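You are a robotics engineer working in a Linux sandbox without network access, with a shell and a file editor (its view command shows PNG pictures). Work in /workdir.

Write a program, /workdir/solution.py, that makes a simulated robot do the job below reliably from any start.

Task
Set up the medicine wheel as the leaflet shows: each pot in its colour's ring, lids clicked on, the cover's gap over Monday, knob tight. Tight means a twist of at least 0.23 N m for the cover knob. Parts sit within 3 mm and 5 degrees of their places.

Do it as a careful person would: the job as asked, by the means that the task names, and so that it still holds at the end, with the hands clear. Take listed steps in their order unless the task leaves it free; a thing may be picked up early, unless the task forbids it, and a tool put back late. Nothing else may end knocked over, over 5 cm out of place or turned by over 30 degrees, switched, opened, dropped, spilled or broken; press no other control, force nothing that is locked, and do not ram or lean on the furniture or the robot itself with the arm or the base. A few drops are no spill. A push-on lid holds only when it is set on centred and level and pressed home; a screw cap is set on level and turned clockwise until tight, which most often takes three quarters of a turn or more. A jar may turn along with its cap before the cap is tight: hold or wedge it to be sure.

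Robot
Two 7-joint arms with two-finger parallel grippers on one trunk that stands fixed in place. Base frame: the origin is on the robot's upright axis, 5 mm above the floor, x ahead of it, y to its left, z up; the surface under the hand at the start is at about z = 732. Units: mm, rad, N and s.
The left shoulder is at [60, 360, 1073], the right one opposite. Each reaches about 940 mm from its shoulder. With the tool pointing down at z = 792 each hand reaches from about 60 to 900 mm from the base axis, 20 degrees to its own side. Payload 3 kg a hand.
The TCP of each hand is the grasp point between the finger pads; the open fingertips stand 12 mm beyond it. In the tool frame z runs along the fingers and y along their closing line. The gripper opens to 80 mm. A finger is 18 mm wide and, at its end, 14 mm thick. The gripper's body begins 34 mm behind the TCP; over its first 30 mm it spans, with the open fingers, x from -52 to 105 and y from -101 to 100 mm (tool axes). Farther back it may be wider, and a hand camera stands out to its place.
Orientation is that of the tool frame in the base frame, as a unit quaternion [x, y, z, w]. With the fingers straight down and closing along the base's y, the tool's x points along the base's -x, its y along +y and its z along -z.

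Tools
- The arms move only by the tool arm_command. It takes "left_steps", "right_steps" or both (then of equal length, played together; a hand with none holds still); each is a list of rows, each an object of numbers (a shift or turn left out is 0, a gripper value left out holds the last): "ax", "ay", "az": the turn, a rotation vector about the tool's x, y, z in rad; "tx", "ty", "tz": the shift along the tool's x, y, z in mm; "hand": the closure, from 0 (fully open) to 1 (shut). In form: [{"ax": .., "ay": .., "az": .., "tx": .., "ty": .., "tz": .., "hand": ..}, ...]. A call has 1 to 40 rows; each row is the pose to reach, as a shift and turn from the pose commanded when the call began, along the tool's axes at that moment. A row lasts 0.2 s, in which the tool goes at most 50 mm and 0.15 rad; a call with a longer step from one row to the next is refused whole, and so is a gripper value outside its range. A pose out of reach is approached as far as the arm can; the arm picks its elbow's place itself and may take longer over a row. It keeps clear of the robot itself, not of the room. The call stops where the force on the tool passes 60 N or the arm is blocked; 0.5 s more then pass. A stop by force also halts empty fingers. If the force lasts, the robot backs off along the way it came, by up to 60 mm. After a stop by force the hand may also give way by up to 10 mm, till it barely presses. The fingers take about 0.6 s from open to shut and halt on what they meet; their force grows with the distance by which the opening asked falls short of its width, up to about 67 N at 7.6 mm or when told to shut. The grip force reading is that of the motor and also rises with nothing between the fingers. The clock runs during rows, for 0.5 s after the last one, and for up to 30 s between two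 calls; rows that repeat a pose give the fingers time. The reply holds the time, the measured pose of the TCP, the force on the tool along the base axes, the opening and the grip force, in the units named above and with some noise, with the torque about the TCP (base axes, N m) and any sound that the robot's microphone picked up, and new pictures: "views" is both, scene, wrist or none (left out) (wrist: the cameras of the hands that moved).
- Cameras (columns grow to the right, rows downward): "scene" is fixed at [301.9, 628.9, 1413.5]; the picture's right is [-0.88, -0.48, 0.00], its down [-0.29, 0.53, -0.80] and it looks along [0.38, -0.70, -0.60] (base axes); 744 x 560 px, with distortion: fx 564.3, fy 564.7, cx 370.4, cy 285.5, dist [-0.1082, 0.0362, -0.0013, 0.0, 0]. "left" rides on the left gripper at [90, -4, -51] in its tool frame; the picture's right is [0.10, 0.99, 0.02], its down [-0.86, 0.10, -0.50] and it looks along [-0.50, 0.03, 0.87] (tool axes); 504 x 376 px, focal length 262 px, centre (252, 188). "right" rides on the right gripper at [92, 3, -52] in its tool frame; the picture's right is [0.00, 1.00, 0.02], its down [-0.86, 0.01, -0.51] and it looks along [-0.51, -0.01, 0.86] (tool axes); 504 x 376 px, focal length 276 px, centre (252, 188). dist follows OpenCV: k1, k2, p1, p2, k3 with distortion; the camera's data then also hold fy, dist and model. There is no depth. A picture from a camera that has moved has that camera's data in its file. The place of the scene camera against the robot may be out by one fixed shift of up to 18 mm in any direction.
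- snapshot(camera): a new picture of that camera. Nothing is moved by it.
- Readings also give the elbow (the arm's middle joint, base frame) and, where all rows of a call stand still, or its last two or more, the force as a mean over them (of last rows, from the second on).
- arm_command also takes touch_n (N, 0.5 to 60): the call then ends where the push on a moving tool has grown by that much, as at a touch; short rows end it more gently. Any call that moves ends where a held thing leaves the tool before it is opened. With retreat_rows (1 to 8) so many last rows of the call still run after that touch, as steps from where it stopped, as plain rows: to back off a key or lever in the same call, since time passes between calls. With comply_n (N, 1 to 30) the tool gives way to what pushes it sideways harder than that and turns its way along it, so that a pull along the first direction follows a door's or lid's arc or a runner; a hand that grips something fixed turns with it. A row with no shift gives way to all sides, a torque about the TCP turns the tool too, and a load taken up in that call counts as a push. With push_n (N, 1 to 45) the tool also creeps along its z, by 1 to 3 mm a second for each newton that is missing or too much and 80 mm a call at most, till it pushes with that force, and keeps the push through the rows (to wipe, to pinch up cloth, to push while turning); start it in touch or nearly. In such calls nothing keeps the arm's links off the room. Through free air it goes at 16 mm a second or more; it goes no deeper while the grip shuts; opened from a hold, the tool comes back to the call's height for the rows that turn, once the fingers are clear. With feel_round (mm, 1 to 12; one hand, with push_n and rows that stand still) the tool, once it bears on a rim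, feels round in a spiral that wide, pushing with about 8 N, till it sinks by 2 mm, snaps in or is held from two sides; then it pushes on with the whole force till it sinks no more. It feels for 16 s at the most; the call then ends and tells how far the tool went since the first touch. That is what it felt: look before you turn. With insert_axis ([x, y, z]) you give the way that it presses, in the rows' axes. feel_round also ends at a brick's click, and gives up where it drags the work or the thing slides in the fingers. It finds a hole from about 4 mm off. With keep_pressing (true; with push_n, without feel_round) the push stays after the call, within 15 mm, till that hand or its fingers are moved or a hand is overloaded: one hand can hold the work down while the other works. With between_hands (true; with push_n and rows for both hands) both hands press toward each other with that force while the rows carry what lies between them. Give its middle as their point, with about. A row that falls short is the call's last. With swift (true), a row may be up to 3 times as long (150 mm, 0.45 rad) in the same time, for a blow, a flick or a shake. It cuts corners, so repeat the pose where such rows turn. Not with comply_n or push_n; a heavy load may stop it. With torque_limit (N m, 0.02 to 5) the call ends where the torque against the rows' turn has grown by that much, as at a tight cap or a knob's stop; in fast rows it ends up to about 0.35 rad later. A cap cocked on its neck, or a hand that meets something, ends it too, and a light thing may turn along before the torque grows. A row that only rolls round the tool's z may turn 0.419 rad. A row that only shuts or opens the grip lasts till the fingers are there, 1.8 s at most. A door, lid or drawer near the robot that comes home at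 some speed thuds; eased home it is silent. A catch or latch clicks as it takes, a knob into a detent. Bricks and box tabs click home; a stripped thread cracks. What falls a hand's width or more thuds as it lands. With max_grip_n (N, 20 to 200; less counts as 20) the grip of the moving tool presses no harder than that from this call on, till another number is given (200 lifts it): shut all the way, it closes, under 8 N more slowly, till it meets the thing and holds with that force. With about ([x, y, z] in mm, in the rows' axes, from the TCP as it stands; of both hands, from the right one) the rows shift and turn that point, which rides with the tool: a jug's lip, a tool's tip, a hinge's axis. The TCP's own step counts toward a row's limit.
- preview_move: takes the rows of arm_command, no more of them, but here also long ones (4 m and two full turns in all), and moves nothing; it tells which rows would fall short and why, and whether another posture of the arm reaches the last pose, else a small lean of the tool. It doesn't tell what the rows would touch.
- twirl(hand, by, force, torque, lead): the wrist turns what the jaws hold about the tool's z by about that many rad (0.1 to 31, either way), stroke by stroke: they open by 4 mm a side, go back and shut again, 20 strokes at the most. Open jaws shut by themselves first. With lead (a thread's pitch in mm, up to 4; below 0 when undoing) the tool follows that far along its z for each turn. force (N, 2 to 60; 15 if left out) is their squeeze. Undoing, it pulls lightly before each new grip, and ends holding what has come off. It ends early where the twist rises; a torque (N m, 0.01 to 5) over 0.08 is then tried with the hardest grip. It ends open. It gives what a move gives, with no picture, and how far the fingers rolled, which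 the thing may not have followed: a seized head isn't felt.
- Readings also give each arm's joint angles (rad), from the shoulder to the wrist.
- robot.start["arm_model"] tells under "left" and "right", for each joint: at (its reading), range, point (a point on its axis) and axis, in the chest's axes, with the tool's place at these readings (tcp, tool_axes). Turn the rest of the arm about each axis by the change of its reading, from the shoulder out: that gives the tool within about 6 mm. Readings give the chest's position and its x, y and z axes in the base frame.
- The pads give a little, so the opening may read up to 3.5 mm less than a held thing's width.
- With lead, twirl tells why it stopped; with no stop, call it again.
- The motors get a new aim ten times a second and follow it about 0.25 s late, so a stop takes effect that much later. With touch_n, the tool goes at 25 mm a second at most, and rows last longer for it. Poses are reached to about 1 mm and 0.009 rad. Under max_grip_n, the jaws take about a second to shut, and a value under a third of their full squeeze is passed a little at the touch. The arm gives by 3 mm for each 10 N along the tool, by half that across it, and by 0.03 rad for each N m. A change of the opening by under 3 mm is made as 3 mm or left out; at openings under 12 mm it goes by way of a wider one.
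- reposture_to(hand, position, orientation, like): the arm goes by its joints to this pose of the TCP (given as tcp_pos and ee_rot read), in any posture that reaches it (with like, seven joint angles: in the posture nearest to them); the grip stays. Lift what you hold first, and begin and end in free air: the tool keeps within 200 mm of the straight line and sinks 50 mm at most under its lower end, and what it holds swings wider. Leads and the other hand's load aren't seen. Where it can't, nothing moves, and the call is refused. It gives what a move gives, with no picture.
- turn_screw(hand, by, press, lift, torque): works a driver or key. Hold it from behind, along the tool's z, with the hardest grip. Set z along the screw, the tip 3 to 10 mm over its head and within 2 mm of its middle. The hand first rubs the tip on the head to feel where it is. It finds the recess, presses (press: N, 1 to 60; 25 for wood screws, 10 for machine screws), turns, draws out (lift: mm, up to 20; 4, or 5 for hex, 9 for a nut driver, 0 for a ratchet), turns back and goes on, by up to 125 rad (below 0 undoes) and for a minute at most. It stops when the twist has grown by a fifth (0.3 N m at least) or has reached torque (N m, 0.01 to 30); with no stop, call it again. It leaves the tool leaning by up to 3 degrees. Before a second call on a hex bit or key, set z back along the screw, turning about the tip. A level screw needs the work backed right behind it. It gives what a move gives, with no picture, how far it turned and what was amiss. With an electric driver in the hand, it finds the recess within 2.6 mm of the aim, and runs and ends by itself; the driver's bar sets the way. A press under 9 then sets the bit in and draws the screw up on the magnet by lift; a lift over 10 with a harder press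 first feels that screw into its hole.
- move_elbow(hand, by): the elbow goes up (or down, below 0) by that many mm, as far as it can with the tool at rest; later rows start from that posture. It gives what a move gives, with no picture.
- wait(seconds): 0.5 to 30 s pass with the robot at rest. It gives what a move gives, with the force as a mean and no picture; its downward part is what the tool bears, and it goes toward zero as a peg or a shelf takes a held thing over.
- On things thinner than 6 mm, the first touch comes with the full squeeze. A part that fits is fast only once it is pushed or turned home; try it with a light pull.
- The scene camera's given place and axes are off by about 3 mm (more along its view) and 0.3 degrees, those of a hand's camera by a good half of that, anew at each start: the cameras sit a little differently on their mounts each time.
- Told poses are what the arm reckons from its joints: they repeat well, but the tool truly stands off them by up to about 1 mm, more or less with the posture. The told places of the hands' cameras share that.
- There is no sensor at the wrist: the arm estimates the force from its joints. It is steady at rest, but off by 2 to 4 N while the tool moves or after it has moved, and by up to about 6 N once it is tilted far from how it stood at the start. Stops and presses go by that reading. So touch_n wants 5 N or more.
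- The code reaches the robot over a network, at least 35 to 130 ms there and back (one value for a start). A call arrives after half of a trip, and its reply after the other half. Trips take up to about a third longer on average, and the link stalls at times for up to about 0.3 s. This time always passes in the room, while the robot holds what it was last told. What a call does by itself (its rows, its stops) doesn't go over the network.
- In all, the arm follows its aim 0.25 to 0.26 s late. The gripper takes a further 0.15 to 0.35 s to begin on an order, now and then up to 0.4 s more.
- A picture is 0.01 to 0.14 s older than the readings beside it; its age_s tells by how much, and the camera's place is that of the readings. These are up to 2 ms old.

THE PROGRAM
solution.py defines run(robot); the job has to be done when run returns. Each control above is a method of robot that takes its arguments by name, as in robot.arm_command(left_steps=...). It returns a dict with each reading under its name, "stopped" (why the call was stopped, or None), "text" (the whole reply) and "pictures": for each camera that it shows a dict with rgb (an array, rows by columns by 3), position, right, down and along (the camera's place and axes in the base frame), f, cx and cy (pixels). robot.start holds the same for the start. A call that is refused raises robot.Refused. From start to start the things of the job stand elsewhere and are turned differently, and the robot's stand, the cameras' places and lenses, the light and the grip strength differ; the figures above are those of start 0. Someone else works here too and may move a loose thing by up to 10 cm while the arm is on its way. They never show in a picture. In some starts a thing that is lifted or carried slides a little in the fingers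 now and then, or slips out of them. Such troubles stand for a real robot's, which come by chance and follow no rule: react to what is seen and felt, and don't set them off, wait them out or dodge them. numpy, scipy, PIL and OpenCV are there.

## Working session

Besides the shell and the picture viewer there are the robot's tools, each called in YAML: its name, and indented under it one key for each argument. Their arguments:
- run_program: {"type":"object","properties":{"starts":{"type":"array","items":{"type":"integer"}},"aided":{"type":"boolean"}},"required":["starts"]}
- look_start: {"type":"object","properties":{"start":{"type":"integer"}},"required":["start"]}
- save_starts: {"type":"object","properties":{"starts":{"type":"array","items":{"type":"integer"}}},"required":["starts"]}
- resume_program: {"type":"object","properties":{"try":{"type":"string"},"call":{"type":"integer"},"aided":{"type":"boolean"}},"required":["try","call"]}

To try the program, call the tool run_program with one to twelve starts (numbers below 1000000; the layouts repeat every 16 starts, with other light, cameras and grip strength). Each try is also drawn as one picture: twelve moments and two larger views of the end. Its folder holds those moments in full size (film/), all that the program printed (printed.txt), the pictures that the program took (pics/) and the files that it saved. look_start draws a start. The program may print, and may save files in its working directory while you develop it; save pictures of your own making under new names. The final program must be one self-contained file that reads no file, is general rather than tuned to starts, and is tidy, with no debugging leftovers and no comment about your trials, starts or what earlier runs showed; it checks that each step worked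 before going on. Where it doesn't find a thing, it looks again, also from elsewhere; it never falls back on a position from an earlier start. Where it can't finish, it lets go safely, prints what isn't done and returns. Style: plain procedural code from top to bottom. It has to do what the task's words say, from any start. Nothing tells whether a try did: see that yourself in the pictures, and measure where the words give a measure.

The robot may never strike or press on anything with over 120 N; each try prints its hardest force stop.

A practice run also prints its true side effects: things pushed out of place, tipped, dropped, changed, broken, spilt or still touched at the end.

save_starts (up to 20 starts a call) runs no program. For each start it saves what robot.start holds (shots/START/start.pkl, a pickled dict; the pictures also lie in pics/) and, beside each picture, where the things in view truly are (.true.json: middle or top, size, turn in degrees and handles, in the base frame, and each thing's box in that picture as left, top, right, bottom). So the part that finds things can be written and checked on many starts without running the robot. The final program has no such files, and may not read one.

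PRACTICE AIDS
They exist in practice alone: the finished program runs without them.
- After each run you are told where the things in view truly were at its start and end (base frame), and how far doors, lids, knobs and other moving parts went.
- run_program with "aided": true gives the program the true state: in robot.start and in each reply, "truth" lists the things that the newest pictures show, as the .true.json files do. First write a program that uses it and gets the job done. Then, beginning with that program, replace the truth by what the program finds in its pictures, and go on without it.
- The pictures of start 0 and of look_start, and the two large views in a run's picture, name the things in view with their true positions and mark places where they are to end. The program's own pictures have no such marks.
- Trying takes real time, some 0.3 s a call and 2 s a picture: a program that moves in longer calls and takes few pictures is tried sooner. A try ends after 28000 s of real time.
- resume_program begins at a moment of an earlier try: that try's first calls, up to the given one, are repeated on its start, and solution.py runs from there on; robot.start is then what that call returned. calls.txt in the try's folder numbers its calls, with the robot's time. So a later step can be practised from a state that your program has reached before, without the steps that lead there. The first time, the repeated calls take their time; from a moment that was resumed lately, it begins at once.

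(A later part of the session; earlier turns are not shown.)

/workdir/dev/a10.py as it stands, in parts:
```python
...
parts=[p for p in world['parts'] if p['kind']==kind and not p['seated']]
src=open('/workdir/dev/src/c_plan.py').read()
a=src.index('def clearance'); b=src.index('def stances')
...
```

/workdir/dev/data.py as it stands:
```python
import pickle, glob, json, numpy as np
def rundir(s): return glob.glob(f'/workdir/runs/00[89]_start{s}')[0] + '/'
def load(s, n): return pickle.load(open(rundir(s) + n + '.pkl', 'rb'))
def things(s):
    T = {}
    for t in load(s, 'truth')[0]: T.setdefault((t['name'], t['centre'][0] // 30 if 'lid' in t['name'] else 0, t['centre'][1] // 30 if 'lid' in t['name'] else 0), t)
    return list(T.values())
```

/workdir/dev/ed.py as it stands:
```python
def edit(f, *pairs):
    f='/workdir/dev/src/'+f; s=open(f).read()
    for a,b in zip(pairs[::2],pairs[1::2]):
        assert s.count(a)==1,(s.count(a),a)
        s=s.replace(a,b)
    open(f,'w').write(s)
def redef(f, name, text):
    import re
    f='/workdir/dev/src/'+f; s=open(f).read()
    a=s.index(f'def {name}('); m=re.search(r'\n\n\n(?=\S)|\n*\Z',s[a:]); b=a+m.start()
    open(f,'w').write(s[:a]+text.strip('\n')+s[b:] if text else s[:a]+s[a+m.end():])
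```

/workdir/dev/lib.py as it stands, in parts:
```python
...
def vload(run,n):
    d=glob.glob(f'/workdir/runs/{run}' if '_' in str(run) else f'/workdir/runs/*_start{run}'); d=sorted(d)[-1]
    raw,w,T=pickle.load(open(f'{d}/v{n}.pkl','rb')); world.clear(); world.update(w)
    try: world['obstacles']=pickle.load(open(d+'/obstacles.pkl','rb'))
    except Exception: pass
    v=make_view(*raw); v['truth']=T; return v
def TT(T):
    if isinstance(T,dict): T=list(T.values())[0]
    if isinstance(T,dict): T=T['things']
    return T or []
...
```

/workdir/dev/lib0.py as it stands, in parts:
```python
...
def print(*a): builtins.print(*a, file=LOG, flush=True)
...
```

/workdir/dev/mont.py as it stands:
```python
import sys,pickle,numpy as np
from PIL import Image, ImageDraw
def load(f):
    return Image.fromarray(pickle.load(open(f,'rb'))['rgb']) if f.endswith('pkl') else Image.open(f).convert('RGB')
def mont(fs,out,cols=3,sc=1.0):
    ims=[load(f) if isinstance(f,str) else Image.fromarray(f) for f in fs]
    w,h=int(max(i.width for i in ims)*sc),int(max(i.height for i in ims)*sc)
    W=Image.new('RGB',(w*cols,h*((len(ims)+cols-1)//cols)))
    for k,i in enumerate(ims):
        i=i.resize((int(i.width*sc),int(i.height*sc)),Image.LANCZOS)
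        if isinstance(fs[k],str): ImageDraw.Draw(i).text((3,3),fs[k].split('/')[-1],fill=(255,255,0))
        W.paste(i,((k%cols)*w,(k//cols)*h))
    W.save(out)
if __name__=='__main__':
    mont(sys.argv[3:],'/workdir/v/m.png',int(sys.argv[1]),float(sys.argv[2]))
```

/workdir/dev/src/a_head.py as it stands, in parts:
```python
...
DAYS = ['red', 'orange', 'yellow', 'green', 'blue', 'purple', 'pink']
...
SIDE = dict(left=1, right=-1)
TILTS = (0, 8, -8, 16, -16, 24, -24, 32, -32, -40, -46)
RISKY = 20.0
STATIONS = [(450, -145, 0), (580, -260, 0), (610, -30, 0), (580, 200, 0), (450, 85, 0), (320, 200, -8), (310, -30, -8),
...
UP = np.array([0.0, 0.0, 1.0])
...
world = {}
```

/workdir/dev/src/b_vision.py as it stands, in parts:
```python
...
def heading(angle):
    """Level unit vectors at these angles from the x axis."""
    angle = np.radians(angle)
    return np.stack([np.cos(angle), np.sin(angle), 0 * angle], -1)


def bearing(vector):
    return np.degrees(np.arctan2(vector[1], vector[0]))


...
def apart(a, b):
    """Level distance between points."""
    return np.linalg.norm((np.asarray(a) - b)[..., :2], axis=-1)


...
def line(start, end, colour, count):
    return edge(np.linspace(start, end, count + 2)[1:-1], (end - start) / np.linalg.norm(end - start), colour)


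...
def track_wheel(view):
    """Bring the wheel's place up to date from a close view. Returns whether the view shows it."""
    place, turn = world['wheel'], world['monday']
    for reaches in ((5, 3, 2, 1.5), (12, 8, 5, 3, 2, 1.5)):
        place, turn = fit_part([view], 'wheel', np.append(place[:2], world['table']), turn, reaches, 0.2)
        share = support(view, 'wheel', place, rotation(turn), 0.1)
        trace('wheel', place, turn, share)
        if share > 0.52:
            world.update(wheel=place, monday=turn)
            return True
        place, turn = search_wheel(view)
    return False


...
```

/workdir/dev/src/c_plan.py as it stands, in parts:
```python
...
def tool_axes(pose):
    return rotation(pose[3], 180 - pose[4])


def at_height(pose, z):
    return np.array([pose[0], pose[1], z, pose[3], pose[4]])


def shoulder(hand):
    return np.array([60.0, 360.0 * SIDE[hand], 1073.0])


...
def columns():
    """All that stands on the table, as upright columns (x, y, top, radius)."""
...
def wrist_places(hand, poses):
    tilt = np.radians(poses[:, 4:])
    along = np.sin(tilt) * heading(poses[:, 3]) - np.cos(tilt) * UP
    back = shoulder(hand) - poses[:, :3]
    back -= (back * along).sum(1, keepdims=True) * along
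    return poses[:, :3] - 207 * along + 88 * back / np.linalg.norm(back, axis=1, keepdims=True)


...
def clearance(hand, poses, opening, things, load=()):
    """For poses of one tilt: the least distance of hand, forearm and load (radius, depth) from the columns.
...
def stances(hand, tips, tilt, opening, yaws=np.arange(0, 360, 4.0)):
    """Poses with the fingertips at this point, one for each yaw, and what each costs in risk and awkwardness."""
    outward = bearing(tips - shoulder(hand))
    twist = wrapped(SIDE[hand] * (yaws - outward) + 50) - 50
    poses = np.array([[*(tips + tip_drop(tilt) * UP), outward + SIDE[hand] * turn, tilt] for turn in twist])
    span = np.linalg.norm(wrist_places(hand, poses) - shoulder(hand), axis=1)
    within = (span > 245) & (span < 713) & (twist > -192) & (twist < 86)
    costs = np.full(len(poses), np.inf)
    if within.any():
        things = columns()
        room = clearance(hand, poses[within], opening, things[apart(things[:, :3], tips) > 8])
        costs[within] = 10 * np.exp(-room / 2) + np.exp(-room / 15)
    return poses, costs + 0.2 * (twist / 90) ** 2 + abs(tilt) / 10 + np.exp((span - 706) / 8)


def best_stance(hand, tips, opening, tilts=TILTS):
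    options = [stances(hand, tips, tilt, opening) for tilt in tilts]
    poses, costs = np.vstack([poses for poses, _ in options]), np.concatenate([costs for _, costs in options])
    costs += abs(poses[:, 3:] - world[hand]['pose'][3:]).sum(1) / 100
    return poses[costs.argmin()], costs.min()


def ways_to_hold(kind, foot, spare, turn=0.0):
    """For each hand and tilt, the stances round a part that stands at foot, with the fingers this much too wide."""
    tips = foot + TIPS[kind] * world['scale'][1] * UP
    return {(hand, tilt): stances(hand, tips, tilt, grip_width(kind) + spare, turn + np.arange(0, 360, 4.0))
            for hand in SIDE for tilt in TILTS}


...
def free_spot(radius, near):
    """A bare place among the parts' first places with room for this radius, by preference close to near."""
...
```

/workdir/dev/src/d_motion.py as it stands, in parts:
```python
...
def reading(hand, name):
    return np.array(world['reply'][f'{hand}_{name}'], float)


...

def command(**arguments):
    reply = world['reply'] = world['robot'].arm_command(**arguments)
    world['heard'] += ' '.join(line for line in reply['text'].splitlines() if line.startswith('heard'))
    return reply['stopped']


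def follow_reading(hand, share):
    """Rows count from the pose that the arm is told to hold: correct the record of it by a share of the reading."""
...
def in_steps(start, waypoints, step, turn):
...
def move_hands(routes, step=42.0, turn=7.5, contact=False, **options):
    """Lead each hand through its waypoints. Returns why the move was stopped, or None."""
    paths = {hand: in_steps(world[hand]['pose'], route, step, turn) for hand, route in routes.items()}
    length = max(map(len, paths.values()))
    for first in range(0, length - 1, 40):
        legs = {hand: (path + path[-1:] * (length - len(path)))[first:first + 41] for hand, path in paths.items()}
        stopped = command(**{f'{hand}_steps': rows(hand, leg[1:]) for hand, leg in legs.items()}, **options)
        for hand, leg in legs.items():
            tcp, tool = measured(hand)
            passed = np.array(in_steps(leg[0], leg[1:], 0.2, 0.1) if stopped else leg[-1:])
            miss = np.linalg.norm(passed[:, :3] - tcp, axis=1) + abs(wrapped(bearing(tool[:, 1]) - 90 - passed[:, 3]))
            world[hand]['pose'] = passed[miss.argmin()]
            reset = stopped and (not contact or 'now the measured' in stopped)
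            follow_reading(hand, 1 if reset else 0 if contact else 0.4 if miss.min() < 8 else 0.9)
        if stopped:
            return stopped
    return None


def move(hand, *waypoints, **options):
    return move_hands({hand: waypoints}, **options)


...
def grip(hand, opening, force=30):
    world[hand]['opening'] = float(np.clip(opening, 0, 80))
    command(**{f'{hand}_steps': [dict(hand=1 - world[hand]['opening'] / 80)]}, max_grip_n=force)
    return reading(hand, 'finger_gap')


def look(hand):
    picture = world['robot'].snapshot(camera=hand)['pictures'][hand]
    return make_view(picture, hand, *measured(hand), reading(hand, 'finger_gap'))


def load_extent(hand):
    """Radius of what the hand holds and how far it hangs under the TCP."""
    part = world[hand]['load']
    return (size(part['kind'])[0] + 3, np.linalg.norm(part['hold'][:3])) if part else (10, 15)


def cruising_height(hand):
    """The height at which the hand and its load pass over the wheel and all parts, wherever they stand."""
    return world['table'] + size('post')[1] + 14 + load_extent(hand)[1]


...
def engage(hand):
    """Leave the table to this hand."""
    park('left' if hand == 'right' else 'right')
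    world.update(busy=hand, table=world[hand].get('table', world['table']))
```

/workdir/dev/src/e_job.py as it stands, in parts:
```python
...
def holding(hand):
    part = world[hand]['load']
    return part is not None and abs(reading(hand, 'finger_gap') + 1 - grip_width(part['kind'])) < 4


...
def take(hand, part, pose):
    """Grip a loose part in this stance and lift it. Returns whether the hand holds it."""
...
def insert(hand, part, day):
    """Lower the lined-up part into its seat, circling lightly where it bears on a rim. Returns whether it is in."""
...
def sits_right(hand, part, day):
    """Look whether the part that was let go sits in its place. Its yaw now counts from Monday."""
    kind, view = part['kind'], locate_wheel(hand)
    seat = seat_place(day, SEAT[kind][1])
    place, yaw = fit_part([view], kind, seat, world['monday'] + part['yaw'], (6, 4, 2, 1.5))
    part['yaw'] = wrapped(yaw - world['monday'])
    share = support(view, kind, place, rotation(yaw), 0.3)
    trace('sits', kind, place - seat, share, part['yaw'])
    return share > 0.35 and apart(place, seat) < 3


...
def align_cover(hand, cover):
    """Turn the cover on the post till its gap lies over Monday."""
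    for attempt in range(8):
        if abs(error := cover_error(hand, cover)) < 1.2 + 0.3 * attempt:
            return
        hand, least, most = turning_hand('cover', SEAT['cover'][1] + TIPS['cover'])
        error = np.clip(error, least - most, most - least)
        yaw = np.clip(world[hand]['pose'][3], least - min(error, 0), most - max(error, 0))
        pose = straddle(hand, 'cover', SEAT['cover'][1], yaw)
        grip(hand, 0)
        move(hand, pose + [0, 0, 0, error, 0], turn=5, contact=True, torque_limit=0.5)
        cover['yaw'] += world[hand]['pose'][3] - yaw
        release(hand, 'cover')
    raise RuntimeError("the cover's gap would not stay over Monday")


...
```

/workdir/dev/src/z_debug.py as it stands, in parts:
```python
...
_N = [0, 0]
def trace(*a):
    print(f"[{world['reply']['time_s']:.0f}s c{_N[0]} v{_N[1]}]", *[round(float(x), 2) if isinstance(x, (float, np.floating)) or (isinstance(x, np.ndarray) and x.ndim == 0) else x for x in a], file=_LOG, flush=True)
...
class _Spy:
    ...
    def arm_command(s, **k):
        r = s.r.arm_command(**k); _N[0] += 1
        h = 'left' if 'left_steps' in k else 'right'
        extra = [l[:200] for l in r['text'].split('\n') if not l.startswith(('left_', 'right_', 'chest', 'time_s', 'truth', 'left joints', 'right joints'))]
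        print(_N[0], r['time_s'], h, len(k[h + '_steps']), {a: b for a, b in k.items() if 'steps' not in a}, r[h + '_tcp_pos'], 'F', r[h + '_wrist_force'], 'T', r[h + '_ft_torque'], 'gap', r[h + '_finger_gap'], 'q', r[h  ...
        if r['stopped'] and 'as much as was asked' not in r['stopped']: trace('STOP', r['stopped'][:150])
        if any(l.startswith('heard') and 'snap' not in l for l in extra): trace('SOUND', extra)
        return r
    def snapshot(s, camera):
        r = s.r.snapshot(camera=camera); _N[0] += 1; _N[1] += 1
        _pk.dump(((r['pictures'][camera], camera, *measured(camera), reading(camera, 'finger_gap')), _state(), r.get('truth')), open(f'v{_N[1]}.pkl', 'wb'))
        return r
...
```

View /workdir/v/m.png

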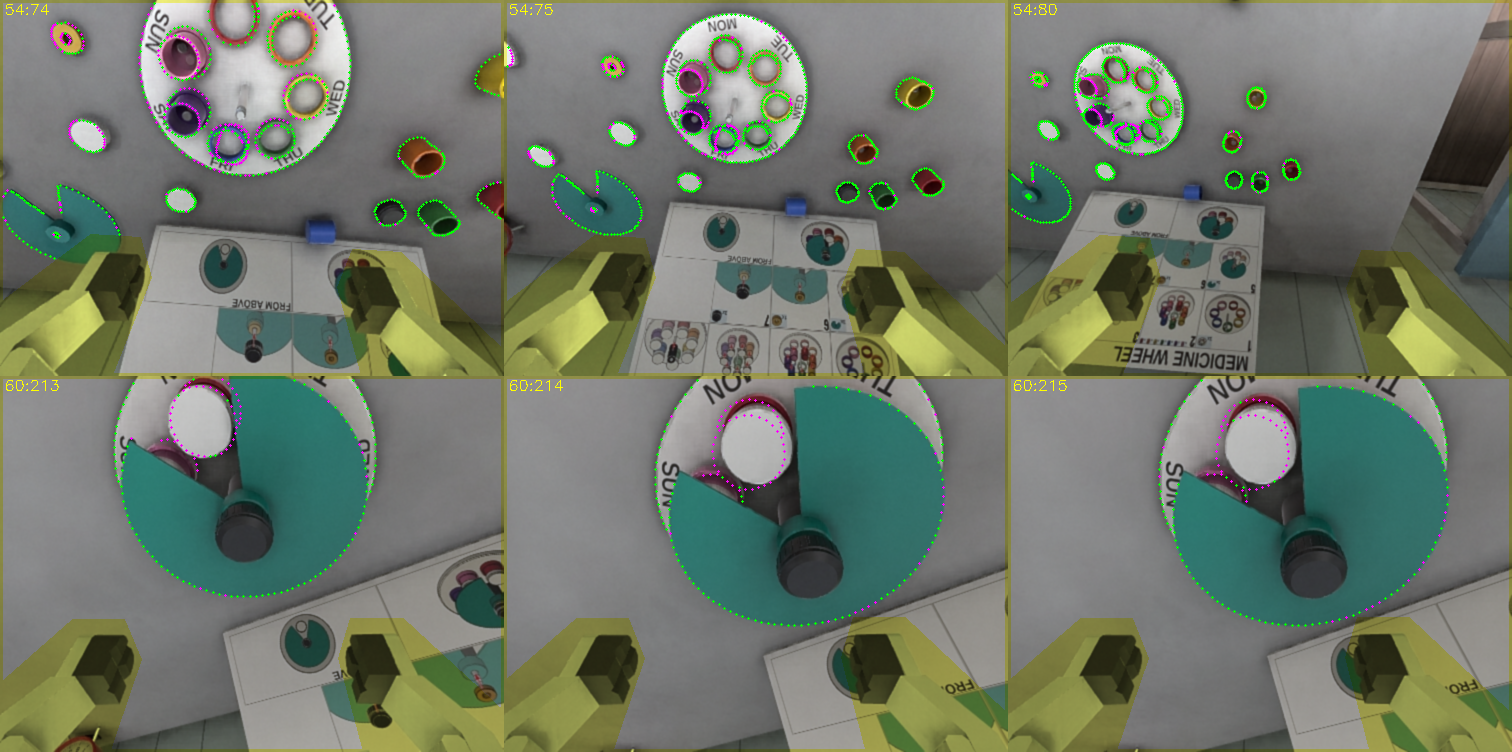

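```bash
cd /workdir/runs && awk '$1>=422 && $1<=443' 013_start60/replies.txt | sed -E 's/"stopped in.*//' | cut -c1-230; for s in 53 55 64 78 79; do echo == $s; grep -E "sits cover|hold cover|knob height" 013_start$s/log.txt | cut -c1-100; done
```

```text
422 579.3 right 5 {} [622.5, 114.4, 838.1] F [0.7, -2.9, -1.1] T [0.55, 0.17, 0.36] gap 44.4 q [0.101, 1.129, 0.913, 1.309, -0.909, 1.138, -0.965] []
424 580.6 right 3 {} [623.2, 112.8, 778.9] F [1.4, -1.7, -2.5] T [0.33, 0.26, 0.12] gap 44.4 q [0.124, 1.227, 0.871, 1.278, -0.967, 1.068, -0.946] []
425 582.6 right 7 {'touch_n': 7} [623.3, 112.6, 753.6] F [-0.3, -3.3, -0.1] T [0.64, 0.09, 0.24] gap 44.4 q [0.143, 1.267, 0.845, 1.251, -0.977, 1.038, -0.956] []
426 584.2 right 1 {'max_grip_n': 30} [623.2, 112.7, 753.6] F [0.2, -2.5, 0.1] T [0.51, 0.2, 0.2] gap 32.4 q [0.143, 1.265, 0.845, 1.253, -0.977, 1.038, -0.956] []
427 585.0 right 1 {'torque_limit': 0.5} [623.4, 112.6, 753.6] F [0.4, -2.2, -0.5] T [0.5, 0.07, 0.18] gap 32.4 q [0.147, 1.262, 0.838, 1.253, -0.969, 1.033, -0.901] []
428 586.4 right 1 {'max_grip_n': 30} [623.4, 112.6, 753.6] F [0.1, -1.9, -0.7] T [0.52, 0.09, 0.15] gap 39.6 q [0.147, 1.262, 0.838, 1.253, -0.969, 1.033, -0.901] []
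429 587.8 right 4 {} [623.0, 112.3, 822.6] F [1.8, -1.3, -1.6] T [0.28, 0.14, 0.13] gap 39.6 q [0.094, 1.155, 0.913, 1.312, -0.939, 1.115, -0.897] []
430 589.4 right 5 {} [541.0, 145.8, 849.8] F [-1.0, -2.0, 0.2] T [0.41, -0.02, 0.15] gap 39.6 q [0.089, 1.03, 0.956, 1.536, -0.927, 1.073, -0.792] []
433 591.2 right 5 {} [622.5, 113.6, 837.9] F [1.7, 0.0, -1.1] T [0.32, 0.19, 0.14] gap 44.4 q [0.091, 1.133, 0.923, 1.318, -0.923, 1.133, -0.965] []
435 592.5 right 3 {} [623.3, 113.2, 778.9] F [-0.4, -2.4, -0.8] T [0.42, -0.15, 0.18] gap 44.4 q [0.131, 1.218, 0.857, 1.278, -0.951, 1.059, -0.965] []
436 594.5 right 7 {'touch_n': 7} [623.7, 112.5, 754.6] F [2.0, -1.0, -1.4] T [0.42, 0.26, 0.11] gap 44.4 q [0.136, 1.271, 0.855, 1.253, -0.988, 1.042, -0.96] []
437 596.0 right 1 {'max_grip_n': 30} [623.6, 112.5, 754.3] F [2.1, -0.9, -1.3] T [0.41, 0.26, 0.11] gap 32.4 q [0.136, 1.271, 0.855, 1.253, -0.988, 1.042, -0.96] []
438 596.8 right 1 {'torque_limit': 0.5} [623.6, 112.5, 754.3] F [0.3, -2.1, 0.1] T [0.53, 0.16, 0.1] gap 32.4 q [0.141, 1.265, 0.846, 1.253, -0.977, 1.038, -0.892] []
439 598.3 right 1 {'max_grip_n': 30} [623.6, 112.5, 754.3] F [0.3, -2.0, 0.1] T [0.51, 0.18, 0.11] gap 39.6 q [0.141, 1.265, 0.846, 1.253, -0.977, 1.038, -0.892] []
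440 599.6 right 4 {} [623.3, 112.4, 823.5] F [1.1, -2.3, -0.5] T [0.43, 0.26, 0.4] gap 39.6 q [0.103, 1.143, 0.892, 1.316, -0.916, 1.107, -0.897] []
441 601.4 right 5 {} [543.1, 146.2, 849.8] F [0.8, -0.3, -1.3] T [0.22, 0.15, 0.24] gap 39.6 q [0.091, 1.04, 0.962, 1.518, -0.923, 1.089, -0.789] []
== 53
[590s c433 v151] hold cover [ 5.1 -0.  18.2 16. ]  0.0 -0.75
[603s c442 v153] sits cover [-0.2  -0.04  0.  ] 0.75 -0.4
[605s c445 v155] sits cover [ 0.13 -0.11  0.  ] 0.81 -0.0
[808s c557 v172] knob height -1.54
[812s c562 v175] sits cover [ 0.09 -0.08  0.  ] 0.84 -0.17
== 55
[586s c456 v151] hold cover [ -8.11  -0.    17.51 -24.  ]  0.0 -0.92
[607s c468 v153] sits cover [ 0.22 -0.2   0.  ] 0.88 1.47
[608s c471 v155] sits cover [ 0.3  -0.37  0.  ] 0.96 1.6
[620s c482 v158] sits cover [ 0.12 -0.04  0.  ] 0.98 -0.51
[817s c586 v171] knob height -0.08
[825s c591 v174] sits cover [ 0.36 -0.41 -0.  ] 0.75 -0.04
== 64
[564s c427 v154] hold cover [ 0.33  0.   17.4   0.  ]  0.0 -0.19
[577s c436 v156] sits cover [0.18 0.39 0.  ] 0.7 -0.45
[579s c439 v158] sits cover [-0.03  0.25  0.  ] 0.93 -0.17
[799s c549 v171] knob height -0.31
[806s c554 v174] sits cover [-0.22  0.33  0.  ] 0.72 -0.82
== 78
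[647s c475 v151] hold cover [ 2.37 -0.   18.15  8.  ]  0.0 -0.36
[664s c487 v153] sits cover [0.39 0.1  0.  ] 0.61 0.47
[666s c490 v155] sits cover [1.55 0.2  0.  ] 0.81 0.84
[894s c600 v168] knob height 0.73
[902s c605 v171] sits cover [1.21 0.11 0.  ] 0.72 0.99
== 79
[537s c396 v151] hold cover [-0.27  0.   17.4   0.  ]  0.0 -2.46
[551s c405 v153] sits cover [ 0.13 -0.36  0.  ] 0.61 2.19
[553s c408 v155] sits cover [0.64 0.57 0.  ] 0.9 2.61
[565s c419 v158] sits cover [ 0.67  0.4  -0.  ] 0.9 0.14
[784s c525 v171] knob height 0.03
[791s c530 v174] sits cover [ 0.84 -0.51  0.  ] 0.98 1.47
```

```bash
cd /workdir/dev && cat > a11.py <<'EOF'
import re,glob,sys,numpy as np
np.set_printoptions(precision=2,suppress=True,linewidth=200)
def Q(d):
    out=[]
    for l in open(d+'/replies.txt'):
        m=re.match(r'(\d+) \S+ (\w+) \d+ \{.*?\} (\[.*?\]) F.* q (\[.*?\])',l)
        if m: out.append((int(m[1]),m[2],np.array(eval(m[3])),np.array(eval(m[4]))))
    return out
if __name__=='__main__':
  for d in sorted(sum((glob.glob(f'/workdir/runs/{a}_*') for a in sys.argv[1:]),[])):
    q=Q(d); s=d[-11:]
    for h in ('left','right'):
        a=np.array([x[3] for x in q if x[1]==h]); s+=f' {h} q1 {a[:,0].min():.1f} {a[:,0].max():.1f} q3 {a[:,2].min():.1f} {a[:,2].max():.1f} q5 {abs(a[:,4]).max():.1f} q6 {a[:,5].min():.1f} q7 {abs(a[:,6]).max():.1f}'
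    print(s)
EOF
python3 a11.py 012 013; python3 - <<'EOF'
import sys; sys.path.insert(0,'/workdir/dev')
from a11 import *
for x in [x for x in Q('/workdir/runs/013_start75') if x[1]=='right' and 262<x[0]<313]: print(*x)
import pickle
from data import load
print([j['range'] for j in load(16,'start')['arm_model']['right']['joints']] if 'joints' in load(16,'start')['arm_model']['right'] else load(16,'start')['arm_model']['right'].keys())
EOF
```

```text
012_start48 left q1 -0.1 0.7 q3 -0.4 0.7 q5 0.7 q6 0.2 q7 2.7 right q1 -0.4 0.7 q3 -0.4 0.7 q5 0.6 q6 -0.1 q7 2.8
012_start49 left q1 -2.5 0.8 q3 -0.1 2.4 q5 1.3 q6 0.2 q7 2.8 right q1 0.0 1.4 q3 -0.7 0.2 q5 1.1 q6 0.2 q7 2.9
012_start50 left q1 -0.3 0.8 q3 -0.2 0.8 q5 0.6 q6 0.5 q7 2.8 right q1 -0.5 0.9 q3 -0.6 0.4 q5 0.5 q6 0.1 q7 3.2
012_start51 left q1 -0.9 0.8 q3 -0.2 1.0 q5 0.8 q6 0.4 q7 3.0 right q1 -0.9 0.9 q3 -0.3 0.7 q5 0.5 q6 0.3 q7 2.8
012_start59 left q1 -0.6 1.6 q3 -1.7 1.0 q5 0.9 q6 0.0 q7 2.5 right q1 0.2 1.1 q3 -0.9 0.3 q5 2.0 q6 0.1 q7 2.8
012_start61 left q1 -0.7 0.9 q3 -0.1 1.1 q5 1.0 q6 0.3 q7 2.4 right q1 0.2 1.4 q3 -0.9 0.5 q5 1.0 q6 0.3 q7 3.4
012_start62 left q1 -0.6 0.6 q3 -0.3 0.9 q5 1.1 q6 -0.4 q7 2.5 right q1 -0.5 1.1 q3 -0.5 0.5 q5 0.9 q6 0.2 q7 2.8
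012_start63 left q1 -2.5 0.4 q3 -0.0 2.4 q5 1.1 q6 0.5 q7 2.7 right q1 -1.0 0.6 q3 -0.3 1.4 q5 0.8 q6 0.3 q7 3.2
013_start53 left q1 -0.7 0.9 q3 -0.4 0.9 q5 0.9 q6 0.4 q7 3.1 right q1 0.1 0.8 q3 -0.7 0.4 q5 0.7 q6 0.3 q7 2.8
013_start54 left q1 -0.6 0.4 q3 -0.2 1.0 q5 0.9 q6 0.5 q7 2.5 right q1 0.1 0.8 q3 -0.5 0.5 q5 0.4 q6 0.4 q7 2.7
013_start55 left q1 -0.3 0.7 q3 -0.4 0.7 q5 0.8 q6 0.2 q7 2.6 right q1 -0.5 1.1 q3 -0.7 0.6 q5 1.0 q6 -0.1 q7 3.3
013_start56 left q1 -0.9 0.4 q3 -0.1 1.3 q5 1.0 q6 0.3 q7 2.4 right q1 0.1 0.8 q3 -0.4 0.5 q5 0.3 q6 0.6 q7 2.8
013_start60 left q1 -0.7 0.8 q3 -0.4 1.0 q5 1.0 q6 0.2 q7 2.9 right q1 -0.6 1.1 q3 -0.4 1.0 q5 1.0 q6 0.3 q7 2.7
013_start64 left q1 -0.3 0.6 q3 -0.2 0.7 q5 0.6 q6 0.4 q7 2.8 right q1 -0.5 0.8 q3 -0.4 0.8 q5 0.8 q6 -0.1 q7 3.0
013_start75 left q1 -0.7 0.5 q3 -0.3 0.9 q5 0.9 q6 0.0 q7 2.5 right q1 0.1 2.9 q3 -2.7 0.4 q5 1.7 q6 -0.1 q7 2.8
013_start78 left q1 -0.6 0.6 q3 -0.2 0.8 q5 1.0 q6 -0.3 q7 2.5 right q1 -0.1 1.1 q3 -0.5 0.6 q5 1.0 q6 -0.2 q7 3.1
013_start79 left q1 -1.3 0.4 q3 -0.1 1.8 q5 0.9 q6 0.4 q7 2.7 right q1 -0.6 0.7 q3 -0.4 0.8 q5 0.5 q6 0.3 q7 3.1
311 right [ 482.7 -375.6  838.1] [ 1.89 -0.29 -2.06  2.73 -0.03  0.16 -1.15]
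dict_keys(['at', 'range', 'point', 'axis', 'slides', 'tcp', 'tool_axes'])
```

```bash
cd /workdir/dev && python3 - <<'EOF'
from a11 import *
from data import load
print(np.array(load(16,'start')['arm_model']['right']['range']).T)
for d,h in (('013_start75','right'),('012_start49','left'),('012_start63','left'),('012_start59','left'),('013_start79','left')):
    q=[x for x in Q('/workdir/runs/'+d) if x[1]==h]
    k=[i for i,x in enumerate(q) if abs(x[3][2])>1.5]
    print(d,len(k))
    last=None
    for i in range(k[0]-3,min(len(q),k[-1]+3)):
        if last is None or abs(q[i][3]-last).max()>.25: print(' ',*q[i]); last=q[i][3]
        if i>k[0]+25: break
EOF
cat k2.py | head -30
```

```text
[[-2.86 -1.73 -2.86  0.1  -2.86 -0.58 -3.65]
 [ 2.86  1.73  2.86  3.04  2.86  3.12  2.08]]
013_start75 8
  120 right [623.3  44.9 761.3] [ 0.65  0.88 -0.03  1.57  0.05  0.69 -0.15]
  123 right [ 329.6 -478.7 1146.6] [ 0.12 -0.94 -0.39  2.6  -0.31  1.46 -0.08]
  311 right [ 482.7 -375.6  838.1] [ 1.89 -0.29 -2.06  2.73 -0.03  0.16 -1.15]
  313 right [ 483.  -375.6  758.4] [ 2.38 -0.51 -2.59  2.66 -0.17 -0.05 -1.1 ]
  320 right [ 483.7 -376.2  838.8] [ 1.87 -0.31 -2.05  2.72 -0.08  0.17 -1.11]
  321 right [697.8  61.1 839.4] [ 2.86 -1.66 -1.61  1.38 -1.67  1.23  0.07]
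012_start49 3
  416 left [610.6 128.1 766.8] [-0.35  0.88  0.76  1.94 -0.93  0.72 -1.05]
  419 left [ 330.1  481.8 1103.3] [-2.51  1.25  2.39  2.65 -0.71  1.62  0.3 ]
  447 left [721.7 261.7 825.3] [-0.64  1.02  0.97  1.67 -0.98  1.01  0.53]
  456 left [625.3  76.3 852.1] [-0.44  0.93  1.04  1.83 -0.97  1.    0.89]
  465 left [ 328.7  480.4 1103. ] [-2.42  1.34  2.36  2.65 -0.76  1.7   0.38]
  512 left [ 645.5 -208.5  826.6] [ 0.13  1.45  1.13  1.06 -0.98  0.9  -0.61]
  521 left [ 646.  -208.4  827.7] [ 0.2   1.32  0.92  1.08 -0.71  0.81 -0.69]
  522 left [626.6  76.8 827.3] [ 0.4   0.62  0.15  1.86 -0.75  0.78  2.07]
  529 left [624.   77.  806.6] [-0.25  1.28  1.14  1.38 -1.03  1.62 -2.8 ]
012_start63 46
  99 left [ 698.3 -105.5  927.1] [ 0.26  1.18  0.87  0.83 -0.8   1.4  -1.26]
  101 left [ 677.9 -109.2 1022.4] [ 0.3   0.99  0.77  0.84 -0.63  1.49  0.2 ]
  105 left [454.8 130.9 913.8] [-1.07  0.08  1.58  2.53 -0.15  0.62  0.14]
  107 left [454.5 132.5 853.7] [-0.54  0.3   0.99  2.52 -0.54  0.52  0.42]
  113 left [454.8 133.1 927.8] [-0.8  -0.15  1.34  2.53  0.25  0.66 -0.15]
  114 left [ 646.6 -161.8  929.2] [-2.06 -1.09  2.41  0.92  0.66  1.32 -0.01]
  123 left [626.7 293.5 914.4] [-1.84 -0.65  1.93  2.18  0.88  0.76 -0.32]
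  128 left [628.8 293.3 822.5] [-2.02 -0.78  2.19  2.14  1.07  0.63 -0.43]
  131 left [627.9 292.8 928.7] [-1.81 -0.64  1.89  2.17  0.85  0.78 -0.29]
  132 left [736.5 -73.4 928. ] [-2.1  -1.18  2.18  0.94  0.82  1.24  0.43]
  141 left [820.7 237.  913.1] [-2.5  -1.11  2.23  1.05  0.83  1.31 -0.7 ]
012_start59 1
  182 left [420.5 433.2 772.8] [ 0.73  0.4  -0.76  2.78 -0.07  0.09  1.76]
  186 left [419.9 432.8 853.9] [ 1.62  0.26 -1.66  2.83 -0.07  0.36  1.69]
  187 left [758.2  70.7 854. ] [-0.01  1.01  0.53  1.21 -0.2   1.03 -1.56]
013_start79 2
  99 left [ 698.5 -106.2  928.3] [ 0.26  1.18  0.87  0.83 -0.8   1.4  -1.27]
  101 left [ 678.4 -109.  1022.5] [ 0.31  1.    0.76  0.83 -0.62  1.49  0.2 ]
  105 left [455.1 133.8 914.7] [-1.09  0.18  1.59  2.53 -0.31  0.63  0.25]
  107 left [454.4 133.5 854.2] [-0.59  0.32  1.03  2.52 -0.58  0.53  0.45]
  113 left [454.5 133.6 929.8] [-1.26  0.2   1.76  2.52 -0.31  0.68  0.25]
  114 left [ 647.8 -162.   930. ] [ 0.38  1.09  0.72  0.91 -0.65  1.33  0.43]
from lib import *
AM=load(16,'start')['arm_model']
def fk(h,q):
    m=AM[h]; chest=np.array([0,0,1072.9]); R=np.eye(3); t=np.zeros(3); P=[]; A=[]
    for a,p,ax,qq in zip(m['at'],m['point'],m['axis'],q):
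        P.append(R@p+t+chest); A.append(R@ax); r=Rotation.from_rotvec(np.array(ax)*(qq-a)).as_matrix(); t=t+R@(p-r@np.array(p)); R=R@r
    return np.array(P),np.array(A),R@m['tcp']+t+chest,R@np.array(m['tool_axes']).T
if __name__=='__main__':
  out=[]
  for s in (48,49,50,51,59,61,62,63):
    for l in list(open(rdir(s)+'/replies.txt'))[30::3]:
        h=l.split()[2]; q=eval(re.search(r' q (\[.*?\])',l)[1]); P,A,tcp,R=fk(h,q)
        yaw=bearing(R[:,1])-90; pose=np.array([[*tcp,yaw,np.degrees(np.arcsin(R[:,2]@heading(yaw)))]])
        w=e=wrist_places(h,pose); n=np.cross(UP,heading(bearing(w[0]-P[0])))*SIDE[h]
        out.append([np.linalg.norm(P[4]-P[0]),np.linalg.norm(w[0]-P[0]),(P[4]-w[0])@n,(P[4]-w[0])[2],(P[3]-e[0])@n,(P[3]-e[0])[2],pose[0,4],q[2]*SIDE[h],q[3],q[4]*SIDE[h],q[5],A[5][2]*SIDE[h]])
  out=np.array(out)
  for lo,hi in ((200,450),(450,550),(550,650),(650,690),(690,730)):
    o=out[(out[:,0]>lo)&(out[:,0]<hi)]; print(lo,hi,len(o)); print(np.percentile(o,[1,50,99],axis=0))
```

```bash
cd /workdir/dev && python3 - <<'EOF'
from lib import *
from mont import mont
ims=[]
for s,n,box in ((54,74,(130,20,260,150)),(54,70,(150,60,390,300)),(54,74,(280,190,360,270))):
    v=vload(s,n); im=np.clip(v['rgb']*1.5,0,255).astype(np.uint8)[box[1]:box[3],box[0]:box[2]]
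    ims.append(cv2.resize(im,(400,400),interpolation=cv2.INTER_CUBIC))
mont(ims,'/workdir/v/m.png',3,1)
print([t for t in TT(v['truth']) if 'blue' in t['name']], type(v['truth']))
EOF
grep -n "^15[0-3]" ../runs/013_start54/replies.txt | cut -c1-400;  grep -n "^45[4-6]" ../runs/013_start53/replies.txt | cut -c1-400
```

```text
[{'name': 'blue pot', 'centre': [831.0, 121.0, 772.0], 'size': [31.0, 31.0, 33.0], 'yaw': 3.0, 'tilt': 90, 'foot_top_z': [753.0, 792.0]}] <class 'list'>
77:150 211.9 left 5 {} [691.2, 386.4, 885.6] F [1.5, 0.3, -2.3] T [0.09, 0.25, -0.13] gap 30.6 q [-0.387, 0.515, 0.37, 1.894, -0.251, 0.78, 0.12] []
78:151 215.2 left 12 {} [711.6, 6.7, 886.0] F [2.1, -0.8, 0.1] T [0.18, 0.24, -0.06] gap 0.0 q [0.206, 0.855, 0.41, 1.325, -0.356, 1.031, 0.703] ['stopped in row 11 (left hand): the held thing left the tool; the commanded pose is now the measured one']
79:152 216.7 left 1 {'max_grip_n': 30} [711.6, 6.8, 885.9] F [2.1, -0.7, 0.0] T [0.17, 0.23, -0.05] gap 39.0 q [0.204, 0.855, 0.41, 1.325, -0.356, 1.031, 0.703] []
80:153 218.3 left 5 {} [676.3, 26.2, 968.6] F [0.4, -0.9, 0.0] T [0.07, 0.01, -0.1] gap 80.0 q [0.134, 0.616, 0.459, 1.515, -0.295, 1.082, 0.658] []
297:455 617.6 right 5 {} [685.3, -423.7, 831.3] F [-0.1, -0.8, -0.7] T [0.18, 0.04, 0.15] gap 11.7 q [0.367, 0.611, -0.464, 1.991, 0.574, 0.515, -0.565] ['stopped in row 4 (right hand): the held thing left the tool; the commanded pose is now the measured one']
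298:456 618.9 right 1 {'max_grip_n': 30} [685.3, -423.9, 831.3] F [1.2, 0.5, -2.0] T [-0.01, 0.16, 0.12] gap 33.4 q [0.367, 0.611, -0.464, 1.991, 0.574, 0.517, -0.564] []
```

View /workdir/v/m.png

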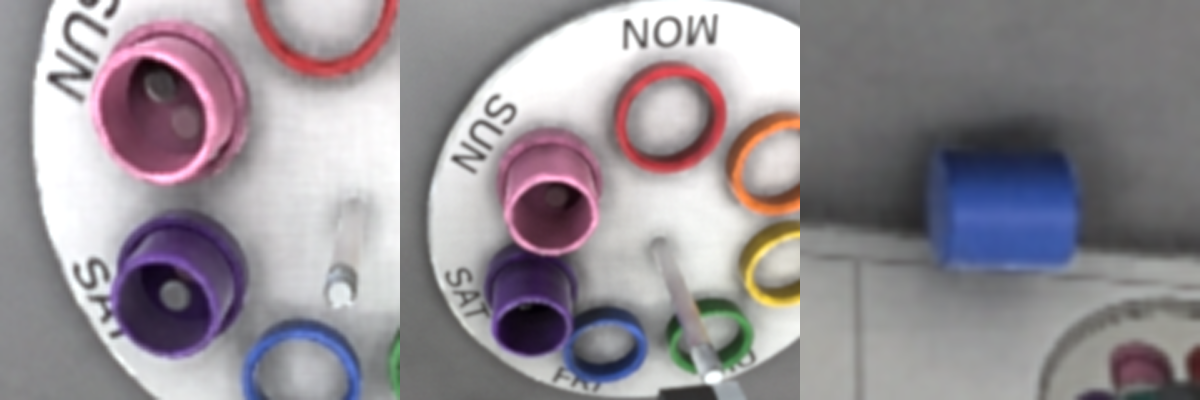

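```bash
cd /workdir/dev && cp -r src src_013 && python3 - <<'EOF'
from ed import *
redef('d_motion.py','command','''
def command(**arguments):
    """Send rows to the arms. Returns why they ended early, or None."""
    reply = world['reply'] = world['robot'].arm_command(**arguments)
    world['heard'] += ' '.join(line for line in reply['text'].splitlines() if line.startswith('heard'))
    return reply['stopped'] or ('out of reach' if 'out of reach' in reply['text'] else None)
''')
edit('d_motion.py',"""            reset = stopped and (not contact or 'now the measured' in stopped)
            follow_reading(hand, 1 if reset else 0 if contact else 0.4 if miss.min() < 8 else 0.9)
""","""            if contact:
                follow_reading(hand, 'now the measured' in (stopped or '') or stopped == 'out of reach')
            else:
                follow_reading(hand, 1 if stopped or miss.min() > 8 else 0.4)
""")
redef('d_motion.py','travel','''
def within_reach(hand, poses):
    """The poses, drawn toward the shoulder as far as the arm's length needs."""
    excess = np.linalg.norm(wrist_places(hand, poses) - shoulder(hand), axis=1, keepdims=True) - REACH
    inward = -1.2 * np.maximum(excess, 0) * heading(bearing((poses[:, :3] - shoulder(hand)).T))
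    return np.column_stack([poses[:, :3] + inward, poses[:, 3:]])


def unwind(hand):
    """Where the shoulder has wound up, go high and take up a plain posture again."""
    arm = world[hand]
    if abs(reading(hand, 'joint angles')[[0, 2]]).max() > 1.75:
        move(hand, *within_reach(hand, at_height(arm['pose'], world['high'])[None]))
        arm['pose'] = np.array([650, 330 * SIDE[hand], world['high'], 0, 0])
        world['reply'] = world['robot'].reposture_to(hand=hand, position=arm['pose'][:3].tolist(), orientation=[0, 1, 0, 0],
                                                     like=[0, 0.3, 0, 1.6, 0, 1.2, 0])
        follow_reading(hand, 1)


def travel(hand, goal):
    """Go up, across at the lowest level that is clear, and down to the goal. Returns whether the hand got there."""
    if apart(goal, world[hand]['pose']) > 50:
        unwind(hand)
    start, things = world[hand]['pose'], columns()
    for level in np.arange(cruising_height(hand), world['high'] + 30, 30):
        ends = at_height(start, max(level, start[2])), at_height(goal, max(level, goal[2]))
        path = within_reach(hand, np.array(in_steps(ends[0], ends[1:], 32, 7)))
        if all(clearance(hand, pose[None], world[hand]['opening'], things, load_extent(hand))[0] > 4 for pose in path):
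            break
    return not move(hand, *path, goal)
''')
edit('c_plan.py',"(span < 713)","(span < REACH)","np.exp((span - 706) / 8)","np.exp((span - REACH + 7) / 8)")
edit('a_head.py',"RISKY = 20.0","REACH = 713.0\nRISKY = 20.0")
edit('b_vision.py',"        if share > 0.52:\n","        if share > (0.3 if apart(place, world['wheel']) < 2 else 0.52):\n")
edit('e_job.py',"world['monday'] + part['yaw'], (6, 4, 2, 1.5))","world['monday'] + part['yaw'], (14, 9) * (kind == 'cover') + (6, 4, 2, 1.5))",
'''    """Turn the cover on the post till its gap lies over Monday."""
''','''    """Turn the cover till its gap lies over Monday. Each grip is where the last was, or the hub would twist in it."""
    yaw = world[hand]['pose'][3]
''',
"yaw = np.clip(world[hand]['pose'][3], least - min(error, 0), most - max(error, 0))","yaw = np.clip(yaw, least - min(error, 0), most - max(error, 0))",
"""        cover['yaw'] += world[hand]['pose'][3] - yaw
""","""        yaw = world[hand]['pose'][3]
        cover['yaw'] += yaw - pose[3]
""")
edit('z_debug.py',"    def snapshot(s, camera):","""    def reposture_to(s, **k):
        trace('UNWIND', reading(k['hand'], 'joint angles')); r = s.r.reposture_to(**k); _N[0] += 1
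        trace('UNWOUND', r[k['hand'] + '_joint angles'], r[k['hand'] + '_tcp_pos'], r[k['hand'] + '_finger_gap'], r['stopped'])
        return r
    def snapshot(s, camera):""","        return r\n_run = run","        world['truth'] = r.get('truth')\n        return r\n_run = run")
EOF
cat > x1.py <<'EOF'

# experiment: tip parts over on purpose and take pictures of them
def fit_parts(kinds):
    if kinds != DAYS: return
    rng = np.random.default_rng(int(world['table'] * 10))
    NAME={'lid':'pot lid','sleeve':'centre sleeve','washer':'thick washer','knob':'cover knob',**{d:d+' pot' for d in DAYS}}
    pots = list(rng.permutation(DAYS))
    for kind, where in (('lid', 0), ('knob', 0), (pots[0], 0), ('sleeve', 0), ('washer', 0), (pots[1], 1), ('lid', 1)):
        for attempt in range(3):
            best = None
            for part in [p for p in world['parts'] if p['kind'] == kind and not p.get('used')]:
                for (hand, tilt), (P, c) in ways_to_hold(kind, part['place'], 8).items():
                    cost = c.min() + (0 if where else abs(tilt - 16) / 3)
                    if best is None or cost < best[0]: best = cost, hand, P[c.argmin()], part
            cost, hand, pose, part = best
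            if cost > 30: break
            engage(hand)
            if take(hand, part, pose): break
        if not holding(hand): continue
        part['used'] = True
        if where:
            spot = world['wheel'] + rng.uniform(30, 100) * heading(rng.uniform(0, 360))
            travel(hand, at_height(best_stance(hand, spot + 120 * UP, 50, [pose[4]])[0], cruising_height(hand)))
        else:
            spot = free_spot(60, np.array([540, 150 * SIDE[hand], 0]))
            tilt = pose[4] - dict(lid=112, knob=125).get(kind, 80)
            for h in range(20, 200, 10):
                goal, cost = best_stance(hand, spot + h * UP, 50, [tilt])
                if cost < abs(tilt) / 10 + 4: break
            trace('TIP', kind, h, goal, cost)
            travel(hand, at_height(goal, goal[2] + 130)); move(hand, goal)
        grip(hand, 60); world[hand]['load'] = None
        move(hand, at_height(world[hand]['pose'], world['table'] + 230))
        world[hand]['opening'] = 80.0
        part['place'] = spot
        for height, twists in ((260, (0, -150, -70)), (110, (-150, -50, 60))):
            for twist in twists:
                outward = bearing(part['place'] - shoulder(hand)); yaw = outward + SIDE[hand] * twist
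                for nearer, higher in itertools.product(range(0, 300, 15), range(0, 240, 40)):
                    poses, costs = stances(hand, part['place'] - nearer * heading(outward) + (height + higher) * UP, 0, 80, np.array([yaw]))
                    if costs[0] < 3: break
                travel(hand, poses[0]); look(hand)
                others = [p['place'] for p in world['parts'] if p is not part]
                T = [t for t in world['truth'] if t['name'] == NAME[kind] and apart(np.array(others), np.array(t['centre'])).min() > 12]
                trace('SEEN', kind, height, T)
                if T: found = min((np.array([*t['centre'][:2], world['table']]) for t in T), key=lambda p: apart(p, spot))
                else: found = part['place']
            part['place'] = found
EOF
./build.sh && cat x1.py >> ../solution.py && python3 -m py_compile ../solution.py
```

```text
1337 /workdir/solution.py
```

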